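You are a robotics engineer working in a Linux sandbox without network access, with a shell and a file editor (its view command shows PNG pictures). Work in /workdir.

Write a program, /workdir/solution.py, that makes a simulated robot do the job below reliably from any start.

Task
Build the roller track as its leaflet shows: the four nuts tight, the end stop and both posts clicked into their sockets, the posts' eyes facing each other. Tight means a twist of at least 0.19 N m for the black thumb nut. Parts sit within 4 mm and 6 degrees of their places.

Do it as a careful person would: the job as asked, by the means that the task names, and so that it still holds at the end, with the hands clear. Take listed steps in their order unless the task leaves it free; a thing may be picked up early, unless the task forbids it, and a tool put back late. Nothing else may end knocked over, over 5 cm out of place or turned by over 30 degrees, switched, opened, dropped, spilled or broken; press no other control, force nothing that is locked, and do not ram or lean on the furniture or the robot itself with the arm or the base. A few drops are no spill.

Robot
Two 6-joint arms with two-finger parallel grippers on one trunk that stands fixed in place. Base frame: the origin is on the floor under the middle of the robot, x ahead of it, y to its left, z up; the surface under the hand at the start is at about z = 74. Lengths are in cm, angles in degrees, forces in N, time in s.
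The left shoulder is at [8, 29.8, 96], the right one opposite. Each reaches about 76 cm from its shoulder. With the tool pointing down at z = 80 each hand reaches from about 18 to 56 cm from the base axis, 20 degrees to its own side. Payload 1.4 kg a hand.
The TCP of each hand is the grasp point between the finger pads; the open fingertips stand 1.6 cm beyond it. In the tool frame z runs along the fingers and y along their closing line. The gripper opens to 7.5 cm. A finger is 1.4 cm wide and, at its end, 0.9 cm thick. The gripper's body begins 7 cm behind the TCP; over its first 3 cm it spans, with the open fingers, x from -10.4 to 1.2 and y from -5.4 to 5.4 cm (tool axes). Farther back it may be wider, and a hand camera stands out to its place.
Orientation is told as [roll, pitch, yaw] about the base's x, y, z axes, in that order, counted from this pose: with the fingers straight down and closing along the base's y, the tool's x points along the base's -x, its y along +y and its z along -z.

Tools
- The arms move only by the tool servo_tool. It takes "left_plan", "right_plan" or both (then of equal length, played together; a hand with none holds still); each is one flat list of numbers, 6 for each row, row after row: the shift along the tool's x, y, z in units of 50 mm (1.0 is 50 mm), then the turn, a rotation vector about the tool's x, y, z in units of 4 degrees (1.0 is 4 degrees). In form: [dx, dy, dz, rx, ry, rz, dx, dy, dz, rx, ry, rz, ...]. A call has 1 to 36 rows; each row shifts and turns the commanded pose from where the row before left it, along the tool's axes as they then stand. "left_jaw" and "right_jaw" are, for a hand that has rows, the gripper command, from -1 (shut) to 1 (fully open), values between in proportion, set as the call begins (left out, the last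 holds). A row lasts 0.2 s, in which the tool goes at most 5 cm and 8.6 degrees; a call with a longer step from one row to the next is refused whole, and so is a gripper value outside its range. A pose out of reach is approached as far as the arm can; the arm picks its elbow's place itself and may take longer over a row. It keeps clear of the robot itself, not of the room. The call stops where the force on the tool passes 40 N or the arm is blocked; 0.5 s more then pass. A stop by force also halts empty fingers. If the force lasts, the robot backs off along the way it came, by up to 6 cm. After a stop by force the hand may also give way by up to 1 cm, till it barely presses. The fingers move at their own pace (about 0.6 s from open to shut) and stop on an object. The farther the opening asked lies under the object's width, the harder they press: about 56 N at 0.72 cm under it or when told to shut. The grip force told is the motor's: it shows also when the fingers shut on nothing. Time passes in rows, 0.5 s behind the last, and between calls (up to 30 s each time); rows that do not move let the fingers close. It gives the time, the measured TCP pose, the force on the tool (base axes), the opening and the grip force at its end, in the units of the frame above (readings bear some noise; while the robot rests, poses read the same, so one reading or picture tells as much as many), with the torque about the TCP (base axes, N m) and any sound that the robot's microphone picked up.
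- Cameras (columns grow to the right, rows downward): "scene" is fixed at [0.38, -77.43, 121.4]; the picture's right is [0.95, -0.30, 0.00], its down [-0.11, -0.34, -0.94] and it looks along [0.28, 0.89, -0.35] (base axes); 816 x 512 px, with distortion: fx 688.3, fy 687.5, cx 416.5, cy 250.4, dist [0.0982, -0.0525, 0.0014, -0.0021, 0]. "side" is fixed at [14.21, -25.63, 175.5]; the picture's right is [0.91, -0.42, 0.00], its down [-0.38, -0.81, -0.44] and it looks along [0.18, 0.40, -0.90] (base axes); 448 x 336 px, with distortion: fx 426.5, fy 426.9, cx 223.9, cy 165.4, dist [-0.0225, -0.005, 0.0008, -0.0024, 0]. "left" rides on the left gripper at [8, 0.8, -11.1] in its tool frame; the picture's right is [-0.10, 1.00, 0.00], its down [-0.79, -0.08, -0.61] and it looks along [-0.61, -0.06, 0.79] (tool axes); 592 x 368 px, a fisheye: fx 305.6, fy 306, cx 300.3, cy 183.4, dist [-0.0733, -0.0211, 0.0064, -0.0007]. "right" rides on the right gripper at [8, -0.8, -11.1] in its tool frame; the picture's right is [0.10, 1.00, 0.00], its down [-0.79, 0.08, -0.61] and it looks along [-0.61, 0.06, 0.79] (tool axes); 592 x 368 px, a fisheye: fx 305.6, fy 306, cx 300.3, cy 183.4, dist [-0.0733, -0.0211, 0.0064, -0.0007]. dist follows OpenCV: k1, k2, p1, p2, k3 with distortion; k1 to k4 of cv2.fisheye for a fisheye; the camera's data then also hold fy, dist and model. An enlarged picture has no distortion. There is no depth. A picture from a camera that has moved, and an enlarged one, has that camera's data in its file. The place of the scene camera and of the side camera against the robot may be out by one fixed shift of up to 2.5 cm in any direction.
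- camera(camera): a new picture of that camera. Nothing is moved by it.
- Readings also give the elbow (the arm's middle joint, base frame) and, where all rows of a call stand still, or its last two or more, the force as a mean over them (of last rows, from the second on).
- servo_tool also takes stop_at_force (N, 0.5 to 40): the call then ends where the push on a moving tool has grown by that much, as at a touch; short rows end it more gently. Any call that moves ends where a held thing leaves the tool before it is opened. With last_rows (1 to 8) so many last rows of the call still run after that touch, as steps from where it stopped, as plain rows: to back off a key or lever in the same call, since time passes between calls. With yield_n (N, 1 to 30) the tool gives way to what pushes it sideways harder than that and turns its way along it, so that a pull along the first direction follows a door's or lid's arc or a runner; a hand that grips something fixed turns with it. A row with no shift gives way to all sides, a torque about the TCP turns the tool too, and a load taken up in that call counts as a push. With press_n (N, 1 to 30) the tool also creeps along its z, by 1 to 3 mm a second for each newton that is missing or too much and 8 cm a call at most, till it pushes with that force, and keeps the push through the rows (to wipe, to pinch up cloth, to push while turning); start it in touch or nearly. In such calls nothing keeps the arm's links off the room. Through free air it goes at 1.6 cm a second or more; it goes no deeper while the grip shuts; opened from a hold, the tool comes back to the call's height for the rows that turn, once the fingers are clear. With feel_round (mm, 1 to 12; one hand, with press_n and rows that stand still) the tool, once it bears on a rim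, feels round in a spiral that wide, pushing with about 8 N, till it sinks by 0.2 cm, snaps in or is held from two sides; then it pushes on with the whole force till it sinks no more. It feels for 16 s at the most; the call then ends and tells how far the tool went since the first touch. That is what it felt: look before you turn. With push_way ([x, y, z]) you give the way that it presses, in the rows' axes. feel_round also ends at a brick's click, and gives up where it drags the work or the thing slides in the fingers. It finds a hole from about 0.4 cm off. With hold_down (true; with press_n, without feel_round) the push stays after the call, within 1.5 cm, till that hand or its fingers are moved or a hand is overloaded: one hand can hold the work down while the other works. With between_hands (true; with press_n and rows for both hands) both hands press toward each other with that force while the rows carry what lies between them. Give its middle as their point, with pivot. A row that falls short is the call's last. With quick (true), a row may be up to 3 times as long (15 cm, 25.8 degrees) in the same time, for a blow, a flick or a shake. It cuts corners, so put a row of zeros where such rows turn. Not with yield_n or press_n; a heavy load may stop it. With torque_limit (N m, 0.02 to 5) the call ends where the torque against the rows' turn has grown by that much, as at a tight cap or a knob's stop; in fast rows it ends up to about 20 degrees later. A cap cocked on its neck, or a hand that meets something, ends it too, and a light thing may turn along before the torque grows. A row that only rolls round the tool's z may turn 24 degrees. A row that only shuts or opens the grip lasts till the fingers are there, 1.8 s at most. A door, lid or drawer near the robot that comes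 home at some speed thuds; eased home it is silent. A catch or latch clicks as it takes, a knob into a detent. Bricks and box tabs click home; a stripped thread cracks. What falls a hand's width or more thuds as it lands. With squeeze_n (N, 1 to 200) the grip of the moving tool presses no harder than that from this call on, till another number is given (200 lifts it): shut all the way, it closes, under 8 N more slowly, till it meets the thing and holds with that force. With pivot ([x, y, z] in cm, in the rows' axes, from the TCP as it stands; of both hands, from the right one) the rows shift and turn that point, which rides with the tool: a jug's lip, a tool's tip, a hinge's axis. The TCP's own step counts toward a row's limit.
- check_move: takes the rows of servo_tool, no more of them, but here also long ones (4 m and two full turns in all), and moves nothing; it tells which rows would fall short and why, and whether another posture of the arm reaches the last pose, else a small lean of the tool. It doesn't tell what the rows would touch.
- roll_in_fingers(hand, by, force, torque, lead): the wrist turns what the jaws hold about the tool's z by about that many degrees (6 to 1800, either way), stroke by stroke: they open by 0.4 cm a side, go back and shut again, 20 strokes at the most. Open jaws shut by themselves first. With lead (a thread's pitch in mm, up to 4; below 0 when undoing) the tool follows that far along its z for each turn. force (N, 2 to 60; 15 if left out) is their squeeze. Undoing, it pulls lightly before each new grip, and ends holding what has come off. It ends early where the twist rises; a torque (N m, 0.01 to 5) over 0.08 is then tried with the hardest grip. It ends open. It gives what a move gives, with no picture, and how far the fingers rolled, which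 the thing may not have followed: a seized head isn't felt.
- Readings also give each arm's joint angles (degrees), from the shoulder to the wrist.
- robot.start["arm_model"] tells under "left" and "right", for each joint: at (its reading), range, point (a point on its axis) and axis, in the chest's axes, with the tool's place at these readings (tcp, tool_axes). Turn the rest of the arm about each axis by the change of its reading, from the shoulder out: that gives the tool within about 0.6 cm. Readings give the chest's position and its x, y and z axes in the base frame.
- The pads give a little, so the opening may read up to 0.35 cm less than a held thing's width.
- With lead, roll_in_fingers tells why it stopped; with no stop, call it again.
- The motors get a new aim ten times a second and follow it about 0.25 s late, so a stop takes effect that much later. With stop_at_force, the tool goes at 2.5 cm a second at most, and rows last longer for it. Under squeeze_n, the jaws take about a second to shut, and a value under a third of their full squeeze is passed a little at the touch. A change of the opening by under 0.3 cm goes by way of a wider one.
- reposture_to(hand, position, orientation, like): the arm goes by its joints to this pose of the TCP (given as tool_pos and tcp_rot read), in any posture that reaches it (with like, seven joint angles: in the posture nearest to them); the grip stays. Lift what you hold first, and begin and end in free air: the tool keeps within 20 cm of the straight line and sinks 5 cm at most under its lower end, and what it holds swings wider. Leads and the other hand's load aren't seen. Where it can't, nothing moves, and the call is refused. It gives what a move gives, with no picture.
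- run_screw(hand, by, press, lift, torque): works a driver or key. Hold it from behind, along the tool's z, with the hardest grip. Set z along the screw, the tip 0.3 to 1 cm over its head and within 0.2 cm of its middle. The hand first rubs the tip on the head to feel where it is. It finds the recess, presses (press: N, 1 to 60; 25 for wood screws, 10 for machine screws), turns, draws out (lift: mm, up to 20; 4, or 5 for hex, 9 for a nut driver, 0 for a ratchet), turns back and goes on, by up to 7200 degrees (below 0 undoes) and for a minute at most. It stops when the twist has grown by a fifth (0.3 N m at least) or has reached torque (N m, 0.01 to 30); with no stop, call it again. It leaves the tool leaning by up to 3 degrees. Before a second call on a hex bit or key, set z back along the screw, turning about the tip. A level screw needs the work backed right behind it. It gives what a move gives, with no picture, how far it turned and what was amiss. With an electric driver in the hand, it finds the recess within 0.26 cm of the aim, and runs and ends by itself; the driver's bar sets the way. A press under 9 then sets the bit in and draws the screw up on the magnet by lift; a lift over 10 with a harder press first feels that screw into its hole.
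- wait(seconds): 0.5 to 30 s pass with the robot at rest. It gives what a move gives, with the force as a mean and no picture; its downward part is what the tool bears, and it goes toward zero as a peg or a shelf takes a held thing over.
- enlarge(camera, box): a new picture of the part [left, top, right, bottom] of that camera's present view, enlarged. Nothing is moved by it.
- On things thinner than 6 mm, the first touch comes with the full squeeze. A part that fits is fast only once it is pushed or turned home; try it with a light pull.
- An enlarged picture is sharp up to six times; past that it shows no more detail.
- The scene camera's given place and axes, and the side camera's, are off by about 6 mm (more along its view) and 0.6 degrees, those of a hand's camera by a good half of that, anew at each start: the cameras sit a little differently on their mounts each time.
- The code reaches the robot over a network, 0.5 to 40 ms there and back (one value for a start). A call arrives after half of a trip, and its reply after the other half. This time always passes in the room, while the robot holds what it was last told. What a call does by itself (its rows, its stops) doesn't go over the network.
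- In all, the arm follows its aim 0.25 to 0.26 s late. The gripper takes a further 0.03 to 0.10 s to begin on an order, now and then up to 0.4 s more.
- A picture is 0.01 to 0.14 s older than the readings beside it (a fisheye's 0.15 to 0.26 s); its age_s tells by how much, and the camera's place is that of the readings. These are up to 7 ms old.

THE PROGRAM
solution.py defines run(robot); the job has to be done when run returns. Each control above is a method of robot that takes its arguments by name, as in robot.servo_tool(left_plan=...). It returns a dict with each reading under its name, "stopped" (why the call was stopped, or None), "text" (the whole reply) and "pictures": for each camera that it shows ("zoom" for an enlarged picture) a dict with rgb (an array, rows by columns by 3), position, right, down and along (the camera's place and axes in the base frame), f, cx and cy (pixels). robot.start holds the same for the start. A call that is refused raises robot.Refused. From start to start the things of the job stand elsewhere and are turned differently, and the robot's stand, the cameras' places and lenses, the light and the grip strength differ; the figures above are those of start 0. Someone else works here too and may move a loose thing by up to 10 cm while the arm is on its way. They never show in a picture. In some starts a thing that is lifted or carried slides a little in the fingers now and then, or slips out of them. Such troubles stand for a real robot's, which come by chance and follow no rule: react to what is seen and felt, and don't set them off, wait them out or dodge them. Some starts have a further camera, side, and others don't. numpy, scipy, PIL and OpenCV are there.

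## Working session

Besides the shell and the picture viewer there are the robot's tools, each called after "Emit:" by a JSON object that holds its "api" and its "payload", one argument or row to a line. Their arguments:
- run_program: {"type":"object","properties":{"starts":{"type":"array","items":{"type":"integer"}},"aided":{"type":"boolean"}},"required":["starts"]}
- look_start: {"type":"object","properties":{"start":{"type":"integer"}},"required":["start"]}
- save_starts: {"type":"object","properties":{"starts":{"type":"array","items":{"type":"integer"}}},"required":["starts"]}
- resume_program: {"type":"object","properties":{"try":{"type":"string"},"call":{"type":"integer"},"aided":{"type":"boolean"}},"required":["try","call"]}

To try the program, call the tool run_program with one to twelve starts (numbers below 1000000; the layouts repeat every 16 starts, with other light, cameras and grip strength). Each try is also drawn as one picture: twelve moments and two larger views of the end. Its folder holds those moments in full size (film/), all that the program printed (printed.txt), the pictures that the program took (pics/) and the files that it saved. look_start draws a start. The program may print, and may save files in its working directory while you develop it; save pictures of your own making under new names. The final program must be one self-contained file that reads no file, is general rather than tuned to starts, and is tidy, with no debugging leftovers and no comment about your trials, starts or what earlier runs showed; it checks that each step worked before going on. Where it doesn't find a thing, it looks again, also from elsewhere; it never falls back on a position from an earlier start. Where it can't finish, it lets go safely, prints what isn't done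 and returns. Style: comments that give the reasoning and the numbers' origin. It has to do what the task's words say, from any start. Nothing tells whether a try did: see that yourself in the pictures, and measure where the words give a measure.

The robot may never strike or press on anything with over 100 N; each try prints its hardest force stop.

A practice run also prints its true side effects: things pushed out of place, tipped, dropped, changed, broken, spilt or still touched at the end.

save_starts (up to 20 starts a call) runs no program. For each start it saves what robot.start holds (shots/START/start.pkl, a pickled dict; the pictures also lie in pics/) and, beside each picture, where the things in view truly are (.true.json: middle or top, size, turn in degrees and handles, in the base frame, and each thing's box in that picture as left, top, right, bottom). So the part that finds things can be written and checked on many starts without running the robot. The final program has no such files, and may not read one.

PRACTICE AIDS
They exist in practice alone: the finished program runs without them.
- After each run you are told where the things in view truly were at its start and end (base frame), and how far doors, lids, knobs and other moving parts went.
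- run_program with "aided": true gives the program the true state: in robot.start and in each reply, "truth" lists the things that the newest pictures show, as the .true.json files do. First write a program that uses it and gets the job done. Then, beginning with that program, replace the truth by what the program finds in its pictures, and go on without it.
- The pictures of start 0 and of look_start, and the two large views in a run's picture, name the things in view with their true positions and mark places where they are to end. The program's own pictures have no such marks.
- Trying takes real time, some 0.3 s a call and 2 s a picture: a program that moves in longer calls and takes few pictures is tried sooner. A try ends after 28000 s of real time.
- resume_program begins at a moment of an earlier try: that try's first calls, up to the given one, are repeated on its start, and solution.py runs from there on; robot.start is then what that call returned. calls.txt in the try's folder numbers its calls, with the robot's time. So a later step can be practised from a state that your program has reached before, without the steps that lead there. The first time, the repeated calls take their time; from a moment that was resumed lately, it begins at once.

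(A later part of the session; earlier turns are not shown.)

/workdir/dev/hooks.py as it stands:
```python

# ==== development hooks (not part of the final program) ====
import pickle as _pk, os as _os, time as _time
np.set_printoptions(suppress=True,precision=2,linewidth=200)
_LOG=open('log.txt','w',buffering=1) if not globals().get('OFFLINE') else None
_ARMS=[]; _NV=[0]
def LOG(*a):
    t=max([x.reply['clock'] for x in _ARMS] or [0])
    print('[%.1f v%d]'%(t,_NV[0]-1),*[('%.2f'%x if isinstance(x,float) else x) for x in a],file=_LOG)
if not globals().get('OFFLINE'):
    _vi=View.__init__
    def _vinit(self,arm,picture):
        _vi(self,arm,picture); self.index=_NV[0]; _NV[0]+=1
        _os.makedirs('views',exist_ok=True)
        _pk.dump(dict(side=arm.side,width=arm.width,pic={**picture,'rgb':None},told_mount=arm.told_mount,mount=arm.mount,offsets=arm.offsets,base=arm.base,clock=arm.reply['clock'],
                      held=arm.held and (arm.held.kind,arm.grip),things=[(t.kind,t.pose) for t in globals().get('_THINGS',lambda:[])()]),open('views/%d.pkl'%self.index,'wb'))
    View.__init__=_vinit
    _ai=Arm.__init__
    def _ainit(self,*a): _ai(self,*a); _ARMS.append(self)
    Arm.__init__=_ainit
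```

```bash
cd /workdir; ls; wc -l src/* dev/*.py; cat build.sh; cat src/10_geometry.py src/20_models.py
```

```text
__pycache__
build.sh
dev
mont.py
pics
runs
shots
solution.py
src
start0
tmp
  156 src/10_geometry.py
  109 src/20_models.py
  168 src/30_vision.py
  153 src/35_search.py
  203 src/40_arm.py
   48 src/50_survey.py
   52 dev/ba.py
   84 dev/base.py
   16 dev/d1.py
   22 dev/e_survey.py
   28 dev/f1.py
   25 dev/f2.py
   56 dev/f3.py
   20 dev/hooks.py
   13 dev/kin0.py
   45 dev/models0.py
   28 dev/off.py
   12 dev/plot.py
    8 dev/show.py
   14 dev/t1.py
   11 dev/t2.py
   24 dev/t3.py
   23 dev/t4.py
   48 dev/t5.py
   38 dev/t6.py
    5 dev/tri.py
  119 dev/vis.py
 1528 total
#!/bin/bash
# build.sh [extra dev file...] : development build; build.sh final : the tidy program
cd /workdir
if [ "$1" = final ]; then cat src/*.py > solution.py; else
 (echo "import os; os.environ['OMP_NUM_THREADS']=os.environ['OPENBLAS_NUM_THREADS']='1'"; cat src/*.py dev/hooks.py "$@") > solution.py; fi
python3 -m py_compile solution.py
"""Builds the roller track: side plates, rollers, rails, nuts, end stop and posts, in the leaflet's order.

The arms read some degrees off, and the fits are a millimetre wide. So the hand cameras do the measuring: wire models
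of the parts are fitted to the edges in their pictures. That first calibrates each arm, then finds each part just
before it is gripped, and last shows the held part and its seat in one picture, whatever the arm's error is.

Lengths are in cm, angles in degrees, poses are 4 x 4 matrices in the base frame unless they are named otherwise.
"""
import itertools

import cv2
import numpy as np
from scipy.optimize import least_squares
from scipy.spatial import ConvexHull
from scipy.spatial.transform import Rotation

TABLE = 74.0  # the surface's height, from the task


class Trouble(Exception):
    """A step did not work out; the text says what was seen or felt."""


# ---------------------------------------------------------------------------------------------------------- geometry

def shift(x=0.0, y=0.0, z=0.0):
    M = np.eye(4)
    M[:3, 3] = x, y, z
    return M


def turn(axis, degrees):
    M = np.eye(4)
    i, j = (axis + 1) % 3, (axis + 2) % 3
    M[i, i] = M[j, j] = np.cos(np.radians(degrees))
    M[j, i] = np.sin(np.radians(degrees))
    M[i, j] = -M[j, i]
    return M


def Rx(degrees):
    return turn(0, degrees)


def Ry(degrees):
    return turn(1, degrees)


def Rz(degrees):
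    return turn(2, degrees)


def step(x):
    """The pose that shifts by x[:3] and turns by the rotation vector x[3:]."""
    M = shift(*x[:3])
    M[:3, :3] = cv2.Rodrigues(np.radians(np.asarray(x[3:], float)))[0]
    return M


def twist(M):
    """The inverse of step."""
    return np.r_[M[:3, 3], Rotation.from_matrix(M[:3, :3]).as_rotvec(degrees=True)]


def inv(M):
    N = np.eye(4)
    N[:3, :3], N[:3, 3] = M[:3, :3].T, -M[:3, 3] @ M[:3, :3]
    return N


def apply(M, P):
    return np.asarray(P, float) @ M[:3, :3].T + M[:3, 3]


def norm(v):
    return np.linalg.norm(v, axis=-1)


def unit(v):
    return v / (norm(v)[..., None] + 1e-12)


def heading(M):
    return np.degrees(np.arctan2(M[1, 0], M[0, 0]))


def tilt(M):
    return np.degrees(np.arccos(min(abs(M[2, 2]), 1.0)))


def ramp(x, zero, one):
    return np.clip((x - zero) / (one - zero), 0, 1)


def box(x, y, z):
    return np.array(list(itertools.product(x, y, z)), float)


def drum(levels, sides=24):
    """Corners of a round body about z from (radius, height) pairs; its mean radius is the one given."""
    a = np.arange(sides) * 2 * np.pi / sides
    ring = np.c_[np.cos(a), np.sin(a)] * 2 / (1 + np.cos(np.pi / sides))
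    return np.vstack([np.c_[r * ring, np.full(sides, z)] for r, z in levels])


class Solid:
    """A union of convex pieces, with the edges that a picture can show of it.

    Each edge is (start, end, normal of one face, normal of the other). holes are rims in an upper face. With
    grounded, edges on z = 0 are left out, because the contact shadow smears them.
    """

    def __init__(self, pieces, holes=(), grounded=False):
        planes, edges = [], []
        for V in pieces:
            hull = ConvexHull(V)
            faces = hull.equations
            planes.append(faces[np.unique(np.round(faces, 4), axis=0, return_index=True)[1]])
            edges += [[*V[np.delete(corners, k)], faces[i, :3], faces[j, :3]]
                      for i, corners in enumerate(hull.simplices) for k, j in enumerate(hull.neighbors[i])
                      if j > i and faces[i, :3] @ faces[j, :3] < 0.9999]
        self.planes, self.first = np.vstack(planes), np.cumsum([0] + [len(p) for p in planes[:-1]])
        self.corners = np.vstack(pieces)
        self.bounds = box(*zip(self.corners.min(0), self.corners.max(0)))
        self.middle = self.bounds.mean(0)
        self.radius = norm(self.corners - self.middle).max()
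        points = np.vstack([np.linspace(a, b, 2 + int(norm(b - a) / 0.5)) for a, b, _, _ in edges])
        self.points = points[np.unique(np.round(points / 0.3), axis=0, return_index=True)[1]]
        kept = []
        for a, b, m, n in edges:
            if grounded and max(a[2], b[2]) < 1e-3:
                continue
            # Where another piece covers either face, the edge is only a seam.
            P = a + np.linspace(0.0125, 0.9875, 40)[:, None] * (b - a)
            bare = np.minimum(self.gap(P + 0.01 * (m - unit(n - m * (m @ n)))),
                              self.gap(P + 0.01 * (n - unit(m - n * (m @ n))))) >= 0
            kept += [[a + (b - a) * i / 40, a + (b - a) * j / 40, m, n]
                     for i, j in np.flatnonzero(np.diff(np.r_[0, bare, 0])).reshape(-1, 2)]
        sharp = [m @ n < 0.85 for _, _, m, n in kept]  # blunter edges are facets of a round face
        kept += [[a, b, (0, 0, 1), (0, 0, 1)] for rim in holes for a, b in zip(rim, np.roll(rim, 1, 0))]
        self.edges = np.array(kept, float)
        self.sharp = np.array(sharp + [True] * (len(kept) - len(sharp)))

    def gap(self, P):
        """How far the points are outside; a little too small off the corners, negative inside."""
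        return np.maximum.reduceat(P @ self.planes[:, :3].T + self.planes[:, 3], self.first, axis=1).min(1)

    def hides(self, P, eye, margin=0.0):
        """Which of the lines from the points to the eye pass through the solid."""
        a = (P @ self.planes[:, :3].T + self.planes[:, 3] - margin).astype(np.float32)
        b = (self.planes[:, :3] @ eye + self.planes[:, 3] - margin).astype(np.float32)
        t = a / (a - b + 1e-9)
        enter, leave = np.where(a > 0, np.where(b > 0, 2, t), 0), np.where((a <= 0) & (b > 0), t, 1)
        return (np.maximum.reduceat(enter, self.first, axis=1) < np.minimum.reduceat(leave, self.first, axis=1)).any(1)


# ------------------------------------------------------------------------------------------------------------ models
# All sizes were measured by fitting these shapes to close pictures of the kit. The bed's frame has x along the track
# toward the red socket, y toward the white socket and z up from the table.

PITCH, GAUGE, STUD_X, SOCKET_Y = 3.6, 3.6, 10.8, 6.2
BED_TOP, SOCKET_TOP, PILLAR_TOP, RAIL_TOP, STUD_TOP = 1.0, 1.78, 5.6, 6.8, 7.8
SIGNS = (1, -1)


def pair(x):
    return -x, x


def bed_solid():
    floor = BED_TOP - 0.05  # the board's rounded edge shows this much lower than its top
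    pieces = [box(pair(12.5), pair(8), (0, floor))]
    pillar = [np.vstack([box((10.03, 11.6), pair(0.89), (floor, 5.42)), box((10.17, 11.6), pair(0.89), [PILLAR_TOP])]),
              drum([(0.29, PILLAR_TOP), (0.29, STUD_TOP - 0.08), (0.21, STUD_TOP)], 16) + (STUD_X, 0, 0)]
    pillar += [np.vstack([box((9.2, 10.03), (s * 0.34, s * 0.89), (floor, 5.42)),
                          box((9.2, 10.17), (s * 0.51, s * 0.89), [PILLAR_TOP])]) for s in SIGNS]
    pieces += [P * (sx, 1, 1) + (0, sy * GAUGE, 0) for sx in SIGNS for sy in SIGNS for P in pillar]
    wall = np.vstack([box([r], pair(r), [z]) for r, z in
                      ((1.5, floor), (1.5, SOCKET_TOP), (1.23, SOCKET_TOP), (1.13, 1.63), (1.13, floor))])
    pieces += [apply(shift(*at) @ Rz(a), wall) for at in ((0, SOCKET_Y), (0, -SOCKET_Y), (STUD_X, 0))
               for a in (0, 90, 180, 270)]
    return Solid(pieces, grounded=True)


def teeth(length, notch):
    """The x ranges between five notches of that half width."""
    cuts = [-length] + [i * PITCH + s * notch for i in range(-2, 3) for s in (-1, 1)] + [length]
    return list(zip(cuts[::2], cuts[1::2]))


def plate_pieces():
    return [box(pair(9.9), pair(0.3), (0, 3.14))] + [
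        np.vstack([box(a, pair(0.3), (3.14, 4.44)), box(b, pair(0.3), [4.6])])
        for a, b in zip(teeth(9.9, 0.34), teeth(9.9, 0.49))]


def rack_pieces():
    return [box(pair(9.5), pair(4.2), (0, 0.75))] + [
        box((7 * sx, 9 * sx), (2.6 * sy + 0.45 * s, 2.6 * sy + 1.2 * s), (0.75, 2.18))
        for sx, sy, s in itertools.product(SIGNS, repeat=3)]


def tray_pieces():
    return [box(pair(9.4), pair(4.4), (0, 0.45))] + [
        box(x, (3.3 * s, 3.9 * s), (0.45, 2.5)) for x in teeth(9.0, 0.35) for s in SIGNS]


def roller_pieces():
    return [apply(Rx(90), P) for P in [drum([(0.92, -3.13), (1, -3.05), (1, 3.05), (0.92, 3.13)])] +
            [drum([(0.26, 3.13 * s), (0.26, 4.19 * s)], 16) for s in SIGNS]]


def post_solid():
    """The eye looks along y."""
    return Solid([box(pair(1.1), pair(1.1), (0, 1.17)), box(pair(0.575), pair(0.575), (1.17, 6.25)),
                  box(pair(0.97), pair(0.76), (6.25, 8.36)),
                  apply(shift(z=7.32) @ Rx(-90), drum([(0.67, 0.76), (0.67, 1.16)]))])


IN_RACK = [shift(0, 2.6 * s, 0.8) for s in SIGNS]
IN_TRAY = [shift(PITCH * i, 0, 2.0) for i in range(-2, 3)]
SOLIDS = {
    "bed": bed_solid(), "plate": Solid(plate_pieces()), "roller": Solid(roller_pieces()),
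    "rack": Solid(rack_pieces(), grounded=True), "tray": Solid(tray_pieces(), grounded=True),
    "full rack": Solid(rack_pieces() + [apply(M, P) for M in IN_RACK for P in plate_pieces()], grounded=True),
    "full tray": Solid(tray_pieces() + [apply(M, roller_pieces()[0]) for M in IN_TRAY], grounded=True),
    "rail": Solid([box(pair(11.82), pair(0.8), (0, 1.16))],
                  [drum([(0.34, 1.16)], 16) + (s * STUD_X, 0, 0) for s in SIGNS]),
    "nut": Solid([drum([(1.21, 0), (1.21, 1.38)])], [drum([(0.39, 1.38)], 16)]),
    "stop": Solid([box(pair(1.1), pair(1.1), (0, 1.17)), box(pair(0.48), pair(2.2), (1.35, 6.85))]),
    "reflector": post_solid(), "sender": post_solid(),
}

# The gripper in the tool frame. A finger is a wedge that flares away from the camera; its inner face is at y = 0.
TIP = 1.6
FINGER_OUTLINE = np.array([  # as the hand camera sees it: outer edge, tip, and the far edge of the inner face
    [0.53, 2.4, -5.18], [0.51, 0.77, -1.26], [0.5, 0.36, 1.08], [0.53, 0.25, 1.47], [0.48, 0.04, 1.43],
    [-0.46, -0.01, 1.47], [-1.77, 0.0, 0.16], [-2.98, 0.08, -1.19], [-4.75, 0.2, -3.17]])


def finger_solids(levels):
    """Both fingers from cross sections (z, x near the camera, far x, thickness)."""
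    cuts = [box((near, far), (0, thick), [z]) for z, near, far, thick in levels]
    return [Solid([np.vstack(two) * (1, s, 1) for two in zip(cuts, cuts[1:])]) for s in SIGNS]


SEEN_FINGERS = finger_solids([(1.47, 0.53, -0.5, 0.28), (-1.26, 0.53, -3.1, 0.78), (-7, 0.6, -8.5, 3.2)])
SOLID_FINGERS = finger_solids([(TIP, 0.7, -0.7, 0.9), (-1.2, 0.7, -3.1, 0.9), (-4, 0.8, -5.6, 2), (-7, 1.2, -10.4, 2.6)])
PALM = Solid([box((-10.4, 1.6), pair(6), (-10, -7)), box((-10, 0), pair(4), (-20, -10))])
CAMERA = Solid([box((6, 11.5), pair(2.8), (-15, -10))])


def gripper(tool, width, fingers):
    return [(f, tool @ shift(y=s * width / 2)) for f, s in zip(fingers, SIGNS)] + [(PALM, tool)]


class Thing:
    def __init__(self, kind, pose):
        self.kind, self.pose, self.solid = kind, pose, SOLIDS[kind]

    @property
    def middle(self):
        return apply(self.pose, self.solid.middle)
```

```bash
cd /workdir; cat src/30_vision.py src/35_search.py
```

```text
# ------------------------------------------------------------------------------------------------------------- vision

class View:
    """An enlarged hand-camera picture. Its pose follows the arm's calibration, also a later one."""

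    def __init__(self, arm, picture):
        self.arm, self.width, self.rgb = arm, arm.width, picture["rgb"]
        self.read = arm.inverse(picture_pose(picture) @ inv(arm.told_mount))
        self.f, self.centre = picture["f"], np.array([picture["cx"], picture["cy"]]) - 0.5
        self.size = np.array(self.rgb.shape[1::-1])
        self.lab = cv2.GaussianBlur(cv2.cvtColor(self.rgb.astype(np.float32) / 255, cv2.COLOR_RGB2Lab), (0, 0), 0.6)
        self.maps = {}

    @property
    def tool(self):
        return self.arm.forward(self.read + self.arm.offsets)

    @property
    def pose(self):
        return self.tool @ self.arm.mount

    def project(self, Q):
        return Q[..., :2] / np.maximum(Q[..., 2:], 1e-3) * self.f + self.centre

    def profiles(self, px, normal, reach):
        """Lab colours across the picture's edges, a pixel apart and averaged a little along them."""
        across = np.arange(-reach, reach + 1)[:, None] * normal[:, None]
        return sum(cv2.remap(self.lab, ((px + k * normal[:, ::-1] * (1, -1))[:, None] + across).astype(np.float32),
                             None, cv2.INTER_LINEAR, borderMode=cv2.BORDER_REPLICATE) for k in (-1.7, 0, 1.7)) / 3


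def outline(view, solid, M, others=(), spacing=5.0):
    """Points and directions, in the solid's frame, on the edges that the view shows of it at the pose M."""
    camera = view.pose
    N = inv(camera) @ M
    eye, E = inv(N)[:3, 3], solid.edges
    front = np.einsum("ek,efk->fe", eye - E[:, 0], E[:, 2:]) > 0
    E = E[np.where(solid.sharp, front[0] | front[1], front[0] ^ front[1])]
    ends = apply(N, E[:, :2])
    ends[..., 2] = np.maximum(ends[..., 2], 2)
    length = np.minimum(norm(view.project(ends[:, 0]) - view.project(ends[:, 1])), 3000)
    count = np.diff(np.r_[0, np.round(np.cumsum(length) / spacing)]).astype(int)
    e = np.repeat(np.arange(len(E)), count)
    t = (np.arange(len(e)) - np.repeat(np.cumsum(count) - count, count) + 0.5) / count[e]
    P = E[e, 0] + t[:, None] * (E[e, 1] - E[e, 0])
    Q = apply(N, P)
    px = view.project(Q)
    ok = (Q[:, 2] > 2) & (px > 3).all(1) & (px < view.size - 4).all(1)
    P, e = P[ok], e[ok]
    blockers = [(solid, M, 0)] + [(s, W, 0.1) for s, W in gripper(view.tool, view.width, SEEN_FINGERS)]
    for other, W, margin in blockers + [(thing.solid, thing.pose, 0.05) for thing in others]:
        A, source = apply(inv(W) @ M, P + 0.02 * (E[e, 2] + E[e, 3])), apply(inv(W), camera[:3, 3])
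        near = np.flatnonzero(norm(np.cross(unit(A - source), other.middle - source)) < other.radius + 0.2)
        if len(near):
            gone = near[other.hides(A[near], source, margin)]
            P, e = np.delete(P, gone, 0), np.delete(e, gone)
    return P, unit(E[e, 1] - E[e, 0])


class Match:
    """The four strongest picture edges beside each point of a solid's outline, up to reach cm away."""

    def __init__(self, view, solid, M, reach, others):
        self.view, self.from_base = view, inv(view.pose)
        self.P, directions = outline(view, solid, M, others)
        if not len(self.P):
            return
        N = self.from_base @ M
        Q = apply(N, self.P)
        self.px = view.project(Q)
        self.normal = unit(view.project(Q + 0.01 * directions @ N[:3, :3].T) - self.px)[:, ::-1] * (1, -1)
        self.scale = view.f / np.median(Q[:, 2])
        self.reach = np.clip(reach * self.scale, 2.5, 30)
        r = int(np.ceil(self.reach))
        colours = view.profiles(self.px, self.normal, r + 2)
        slope = norm(colours[:, 2:] - colours[:, :-2]) / 2
        a, b, c = slope[:, :-2], slope[:, 1:-1], slope[:, 2:]
        peaks = np.where((b > a) & (b >= c), b, 0)
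        best = np.argsort(-peaks, axis=1)[:, :4]
        fraction = np.clip((a - c) / np.minimum(2 * (a - 2 * b + c), -1e-6), -0.5, 0.5)
        self.offset = best - r + np.take_along_axis(fraction, best, 1)
        peaks = np.take_along_axis(peaks, best, 1)
        # One Lab unit a pixel is about what stands out from the grain.
        self.strength = peaks ** 2 / (peaks ** 2 + 1) * np.sqrt(peaks / (peaks[:, :1] + 1e-6))

    def weigh(self, M, sigma):
        Q = apply(self.from_base @ M, self.P)
        miss = self.offset - np.sum((self.view.project(Q) - self.px) * self.normal, 1)[:, None]
        return Q, miss, self.strength * np.exp(-0.5 * (miss / sigma) ** 2)

    def equations(self, M, frame, sigma):
        """Normal equations for a step of the solid in the given frame."""
        Q, miss, w = self.weigh(M, sigma)
        total = w.sum(1)
        miss = (w * miss).sum(1) / (total + 1e-9)
        w = total / (total + 0.15) / (2 * max(sigma, 1)) ** 2  # halved, as neighbouring points err together
        N = self.from_base @ frame
        g = np.c_[self.normal, -np.sum(self.normal * Q[:, :2], 1) / Q[:, 2]] * self.view.f / Q[:, 2:] @ N[:3, :3]
        J = np.c_[g, np.radians(np.cross(apply(inv(N), Q), g))]
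        return J.T @ (J * w[:, None]), J.T @ (w * miss)


class Fit:
    """Moves a solid from the pose guess onto the edges in the views.

    doubt holds the guess's standard errors in cm and degrees, along and about the axes of frame (the solid's own if
    none is given). score is the share of the outline that then lies on edges, count the number of its points.
    """

    def __init__(self, solid, views, guess, doubt, reaches=(0.5, 0.2, 0.08), others=(), frame=None):
        frame = guess if frame is None else frame
        rest, prior, x = inv(frame) @ guess, np.diag(1 / np.square(doubt)), np.zeros(6)
        for reach in reaches:
            matches = [m for m in (Match(v, solid, frame @ step(x) @ rest, reach, others) for v in views) if len(m.P)]
            for share in np.geomspace(0.5, 0.2, 6):
                F, H, g = frame @ step(x), prior.copy(), -prior @ x
                for m in matches:
                    h, b = m.equations(F @ rest, F, max(share * m.reach, 0.8))
                    H, g = H + h, g + b
                x = twist(step(x) @ step(1.3 * np.linalg.solve(H, g)))  # reweighting converges slowly, so overshoot
        self.pose, self.moved, self.information = frame @ step(x) @ rest, x, H - prior
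        # Edges are rounded by about 0.03 cm, which close up is more than a pixel.
        hits = [m.weigh(self.pose, max(1, 0.035 * m.scale))[2].max(1) for m in matches]
        self.count = sum(map(len, hits))
        self.score = sum(h.sum() for h in hits) / (self.count + 5)


def finger_outline(view, mount):
    """Pixels on both fingers' silhouettes, with their outward normals."""
    counts = (16, 12, 6, 3, 0, 6, 10, 10)
    P, D = np.array([(a + (i + 0.5) / n * (b - a), unit(b - a))
                     for a, b, n in zip(FINGER_OUTLINE, FINGER_OUTLINE[1:], counts) for i in range(n)]).swapaxes(0, 1)
    P = np.vstack([(P + (0, view.width / 2, 0)) * (1, s, 1) for s in SIGNS])
    D = np.vstack([D * (s, 1, s) for s in SIGNS])
    px = view.project(apply(inv(mount), P))
    return px, unit(view.project(apply(inv(mount), P + 0.01 * D)) - px)[:, ::-1] * (-1, 1)


def find_mount(arm, views):
    """The camera's pose in the tool frame, from pictures of the dark fingers at two openings."""
    shifts = box(range(-90, 91, 3), range(-90, 91, 3), [0])[:, :2]
    score = 0
    for view in views:
        slope = np.stack(np.gradient(cv2.GaussianBlur(view.lab[..., 0], (0, 0), 3))[::-1], -1)
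        px, normal = finger_outline(view, arm.told_mount)
        at = np.clip(np.round(px + shifts[:, None]), 0, view.size - 1).astype(int)
        score += np.clip(np.sum(slope[at[..., 1], at[..., 0]] * normal, -1), 0, 3).mean(1)
    x = np.r_[-shifts[score.argmax()] / views[0].f * 13, 0, 0, 0, 0]  # the fingers are some 13 cm from the camera
    doubt = np.repeat([0.4, 0.25], 3)  # how differently the cameras sit on their mounts
    for reach in (20, 10, 5, 3):
        seen = []
        for view in views:
            px, normal = finger_outline(view, arm.told_mount @ step(x))
            light = view.profiles(px, normal, reach + 2)[..., 0]
            slope = (light[:, 2:] - light[:, :-2]) / 2
            k = slope[:, 1:-1].argmax(1)
            a, b, c = (slope[np.arange(len(k)), k + i] for i in range(3))
            offset = k - reach + np.clip((a - c) / np.minimum(2 * (a - 2 * b + c), -1e-6), -0.5, 0.5)
            ok = (b > 2) & (px > 5).all(1) & (px < view.size - 6).all(1)
            seen.append((view, ok, normal, px + offset[:, None] * normal))
        result = least_squares(lambda x: np.concatenate(
            [np.sum((finger_outline(view, arm.told_mount @ step(x))[0] - px) * normal, 1)[ok]
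             for view, ok, normal, px in seen] + [x / doubt]), x, loss="soft_l1", max_nfev=12)
        x = result.x
    # The outline has 252 points in the two pictures; a true fit has most of them within a pixel.
    return arm.told_mount @ step(x) if np.sum(abs(result.fun) < 1) > 130 else None


# ------------------------------------------------------------------------------------------------------------- search

HUES = {  # middle and half width of the hue, least saturation
    "red": (0, 17, 0.4), "blue": (218, 20, 0.4), "green": (143, 25, 0.35), "yellow": (50, 12, 0.5), "wood": (34, 13, 0.25)}


def column(*heights):
    return box([0], [0], heights)


# For each kind: the turn after which it looks the same, the grid step of a search, and points that have a colour seen
# from any side ("not" for those beside it that must not have it). The first group lies about the upright axis.
LOOKS = {
    "bed": (360, 1.0, [("dark", box((-2, 2), (-2, 2), [1])), ("dark", box((-7, -3.5, 3.5, 7), (-6, 0, 6), [1])),
                       ("red", box((9.5, 12.1), pair(1.3), [1.7])), ("blue", box(pair(1.3), (-7.5, -4.9), [1.7]))]),
    "full tray": (180, 0.7, [("green", column(2)), ("green", box(np.arange(-2, 3) * PITCH, (-2.3, 0, 2.3), [2])),
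                             ("wood", box((-8.5, -5.4, -1.8, 1.8, 5.4, 8.5), pair(3.6), [2.2]))]),
    "full rack": (180, 0.7, [("wood", column(0.75)), ("wood", box((-8.5, -4, 0, 4, 8.5), (-3.5, 0, 3.5), [0.75])),
                             ("not wood", np.vstack([box(pair(12), (-3, 0, 3), [0]), box((-6, 0, 6), pair(7), [0])]))]),
    "rail": (180, 0.5, [("yellow", column(0.6)), ("yellow", box((-11.4, -8, -4, 4, 8, 11.4), pair(0.4), [0.6])),
                        ("not yellow", box(pair(13.2), [0], [0.3])), ("not yellow", box((-8, 0, 8), pair(1.9), [0.6]))]),
    "roller": (180, 0.5, [("green", column(0)), ("green", box(pair(0.5), (-2.5, 0, 2.5), [0])),
                          ("not green", box([0], pair(4), [0]))]),
    "nut": (0, 0.4, [("dark", drum([(0.6, 0.7)], 6)), ("not dark", drum([(2.1, 0.6)], 10))]),
    "stop": (180, 0.5, [("red", column(0.6, 2, 4, 6.3)), ("red", box([0], pair(1.7), (2, 4, 6.3)))]),
    "sender": (90, 0.5, [("blue", column(0.6, 2, 3.5, 5, 6.6, 7.8))]),
    "reflector": (90, 0.4, [("busy", column(0.6, 3, 5, 7.5)), ("pale", column(0.6, 2, 3.5, 5, 6.6, 7.8))]),
}


def edge_maps(view):
    """How clear an edge each pixel has across each of eight directions."""
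    if "edges" not in view.maps:
        lab = cv2.GaussianBlur(view.lab, (0, 0), 0.7)
        dx, dy = (cv2.Sobel(lab, cv2.CV_32F, i, 1 - i) / 8 for i in (1, 0))
        xx, yy, xy = (dx * dx).sum(2), (dy * dy).sum(2), (dx * dy).sum(2)
        clear = (255 * (xx + yy) / (xx + yy + 1)).astype(np.uint8)
        across = np.arctan2(2 * xy, xx - yy) * 4 / np.pi
        view.maps["edges"] = [clear * (abs((across - k + 4) % 8 - 4) < 0.8) for k in range(8)]
    return view.maps["edges"]


def colour_map(view, name):
    """How well each pixel has the colour, from 0 to 255; "open" marks those that the gripper does not hide."""
    if "open" not in view.maps:
        free = np.full(view.rgb.shape[:2], 255, np.uint8)
        for solid, M in gripper(np.eye(4), view.width, SEEN_FINGERS):
            Q = apply(inv(view.arm.mount) @ M, solid.points)
            cv2.fillConvexPoly(free, cv2.convexHull(view.project(Q[Q[:, 2] > 1.5]).astype(np.int32)), 0)
        # The table is grey, so the commonest tint near grey is that of the light and the camera.
        rgb = cv2.GaussianBlur(view.rgb, (0, 0), 0.8).astype(np.float32) + 4
        some = rgb[::6, ::6][free[::6, ::6] > 0]
        tints, tint = np.log(some / some.mean(1, keepdims=True)), np.zeros(3)
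        for width in (0.3, 0.2, 0.12, 0.08):
            grey = np.exp(-0.5 * (norm(tints - tint) / width) ** 2) * some.mean(1)
            tint = grey @ tints / (grey.sum() + 1e-6)
        light = np.percentile(some.mean(1)[grey >= np.median(grey)], 80)
        hue, saturation, value = cv2.split(cv2.cvtColor((rgb / np.exp(tint) / light).astype(np.float32), cv2.COLOR_RGB2HSV))
        maps = {key: ramp(abs((hue - middle + 180) % 360 - 180), half + 4, half - 4) * ramp(saturation, least - 0.1, least + 0.1)
                for key, (middle, half, least) in HUES.items()}
        maps["dark"] = ramp(value, 0.8, 0.55) * ramp(saturation, 0.45, 0.3)
        maps["black"] = ramp(value, 0.5, 0.3) * ramp(saturation, 0.6, 0.4)
        maps["pale"] = ramp(value, 0.3, 0.5) * ramp(saturation, 0.3, 0.18)
        view.maps.update({key: (255 * m).astype(np.uint8) for key, m in maps.items()}, open=free)
    if name == "busy" and name not in view.maps:
        reach = int(view.f / 25) | 1  # the width of a post's stem, seen from afar
        view.maps[name] = cv2.dilate(np.max(edge_maps(view), 0), np.ones((reach, reach), np.uint8))
    return 255 - view.maps[name[4:]] if name.startswith("not ") else view.maps[name]


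def lookup(view, Q):
    """Rows and columns of points in the camera's frame, and which of them the picture shows."""
    px = view.project(Q) + 0.5
    x, y = np.moveaxis(np.clip(px, 0, view.size - 1).astype(np.int32), -1, 0)
    return (y, x), (Q[..., 2] > 2) & (px > 0).all(-1) & (px < view.size).all(-1) & (colour_map(view, "open")[y, x] > 0)


def placed(N, P):
    """The points P under each of the poses N."""
    return np.einsum("kij,nj->kni", N[:, :3, :3], P, optimize=True) + N[:, None, :3, 3]


def colour_score(groups, poses, views, spread=0.0):
    """For each pose, how well the marks have their colours; spread cm of error are forgiven."""
    score = 1.0
    for name, P in groups:
        total, count = 0.0, 0.0
        for view in views:
            Q = placed(inv(view.pose) @ poses, P)
            at, seen = lookup(view, Q)
            if seen.any():
                size = 2 * int(spread * view.f / np.median(Q[seen, 2])) + 1
                image = cv2.dilate(colour_map(view, name), np.ones((size, size), np.uint8))
                total, count = total + (image[at] / 255 * seen).mean(1), count + seen.mean(1)
        score = score * (total + 0.02) / (count + 0.1)  # a group that is out of sight counts as a poor match
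    return score * np.ones(len(poses))


def edge_score(solid, poses, views, spread):
    """For each pose, how much better the pictures' edges agree with the solid's than with edges across them."""
    lengths = norm(solid.edges[:, 1] - solid.edges[:, 0]) * solid.sharp
    at = np.linspace(0, lengths.sum(), 122)[1:-1]
    e = np.searchsorted(np.cumsum(lengths), at)
    a, b, m, n = solid.edges[e].swapaxes(0, 1)
    P = b + unit(a - b) * (np.cumsum(lengths)[e] - at)[:, None]
    total, count = 0.0, 20.0
    for view in views:
        N = inv(view.pose) @ poses
        Q = placed(N, P)
        (y, x), seen = lookup(view, Q)
        if seen.any():
            rays = -np.einsum("kij,ki->kj", N[:, :3, :3], N[:, :3, 3])[:, None] - P
            seen &= np.maximum(np.sum(rays * m, -1), np.sum(rays * n, -1)) > 0
            along = view.project(placed(N, P + 0.05 * unit(b - a))) - view.project(Q)
            k = np.round(np.arctan2(along[..., 0], -along[..., 1]) * 8 / np.pi).astype(int) % 8
            size = 2 * int(spread * view.f / np.median(Q[..., 2]).clip(8) + 0.5) + 1
            maps = np.array([cv2.dilate(image, np.ones((size, size), np.uint8)) for image in edge_maps(view)])
            total = total + ((maps[k, y, x] / 255 - maps[(k + 4) % 8, y, x] / 510) * seen).sum(1)
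            count = count + seen.sum(1)
    return total / count * np.ones(len(poses))


def candidates(kind, views, area, count, rest=np.eye(4), taken=(), spread=0.0):
    """The likeliest poses of a thing that rests on the table within the area (x0, x1, y0, y1), best first."""
    period, grid, groups = LOOKS[kind]
    solid = SOLIDS[kind]
    cells = box(np.arange(area[0], area[1], grid), np.arange(area[2], area[3], grid), [TABLE])
    for thing in taken:
        cells = cells[thing.solid.gap(apply(inv(thing.pose), cells + (0, 0, 0.3))) > 0.5]
    poses = np.tile(rest, (len(cells), 1, 1))
    poses[:, :3, 3] += cells
    score = colour_score(groups[:1], poses, views, spread)
    cells = cells[np.argsort(-score)[:min(np.sum(score > 0.3), 6000)]]
    if not len(cells):
        return []
    span = norm(apply(rest, solid.corners)[:, :2]).max()
    turns = np.linspace(0, period, int(np.radians(period) * span / grid / 1.2) + 1, endpoint=False)
    best, scores = np.zeros((0, 4, 4)), np.zeros(0)
    for angle in turns:
        poses = np.tile(Rz(angle) @ rest, (len(cells), 1, 1))
        poses[:, :3, 3] += cells
        best, scores = np.r_[best, poses], np.r_[scores, colour_score(groups, poses, views, spread)]
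        keep = np.argsort(-scores)[:6000 if kind == "reflector" else 400]  # white on grey is told by edges alone
        best, scores = best[keep], scores[keep]
    scores *= np.concatenate([edge_score(solid, best[i:i + 1000], views, 0.55 * grid + spread)
                              for i in range(0, len(best), 1000)]).clip(0.01)
    found = []
    while len(found) < count and scores.max() > 0:
        found.append(best[scores.argmax()])
        scores[norm(best[:, :3, 3] - found[-1][:3, 3]) < min(span, 2.0) + 0.2] = 0
    return found
```

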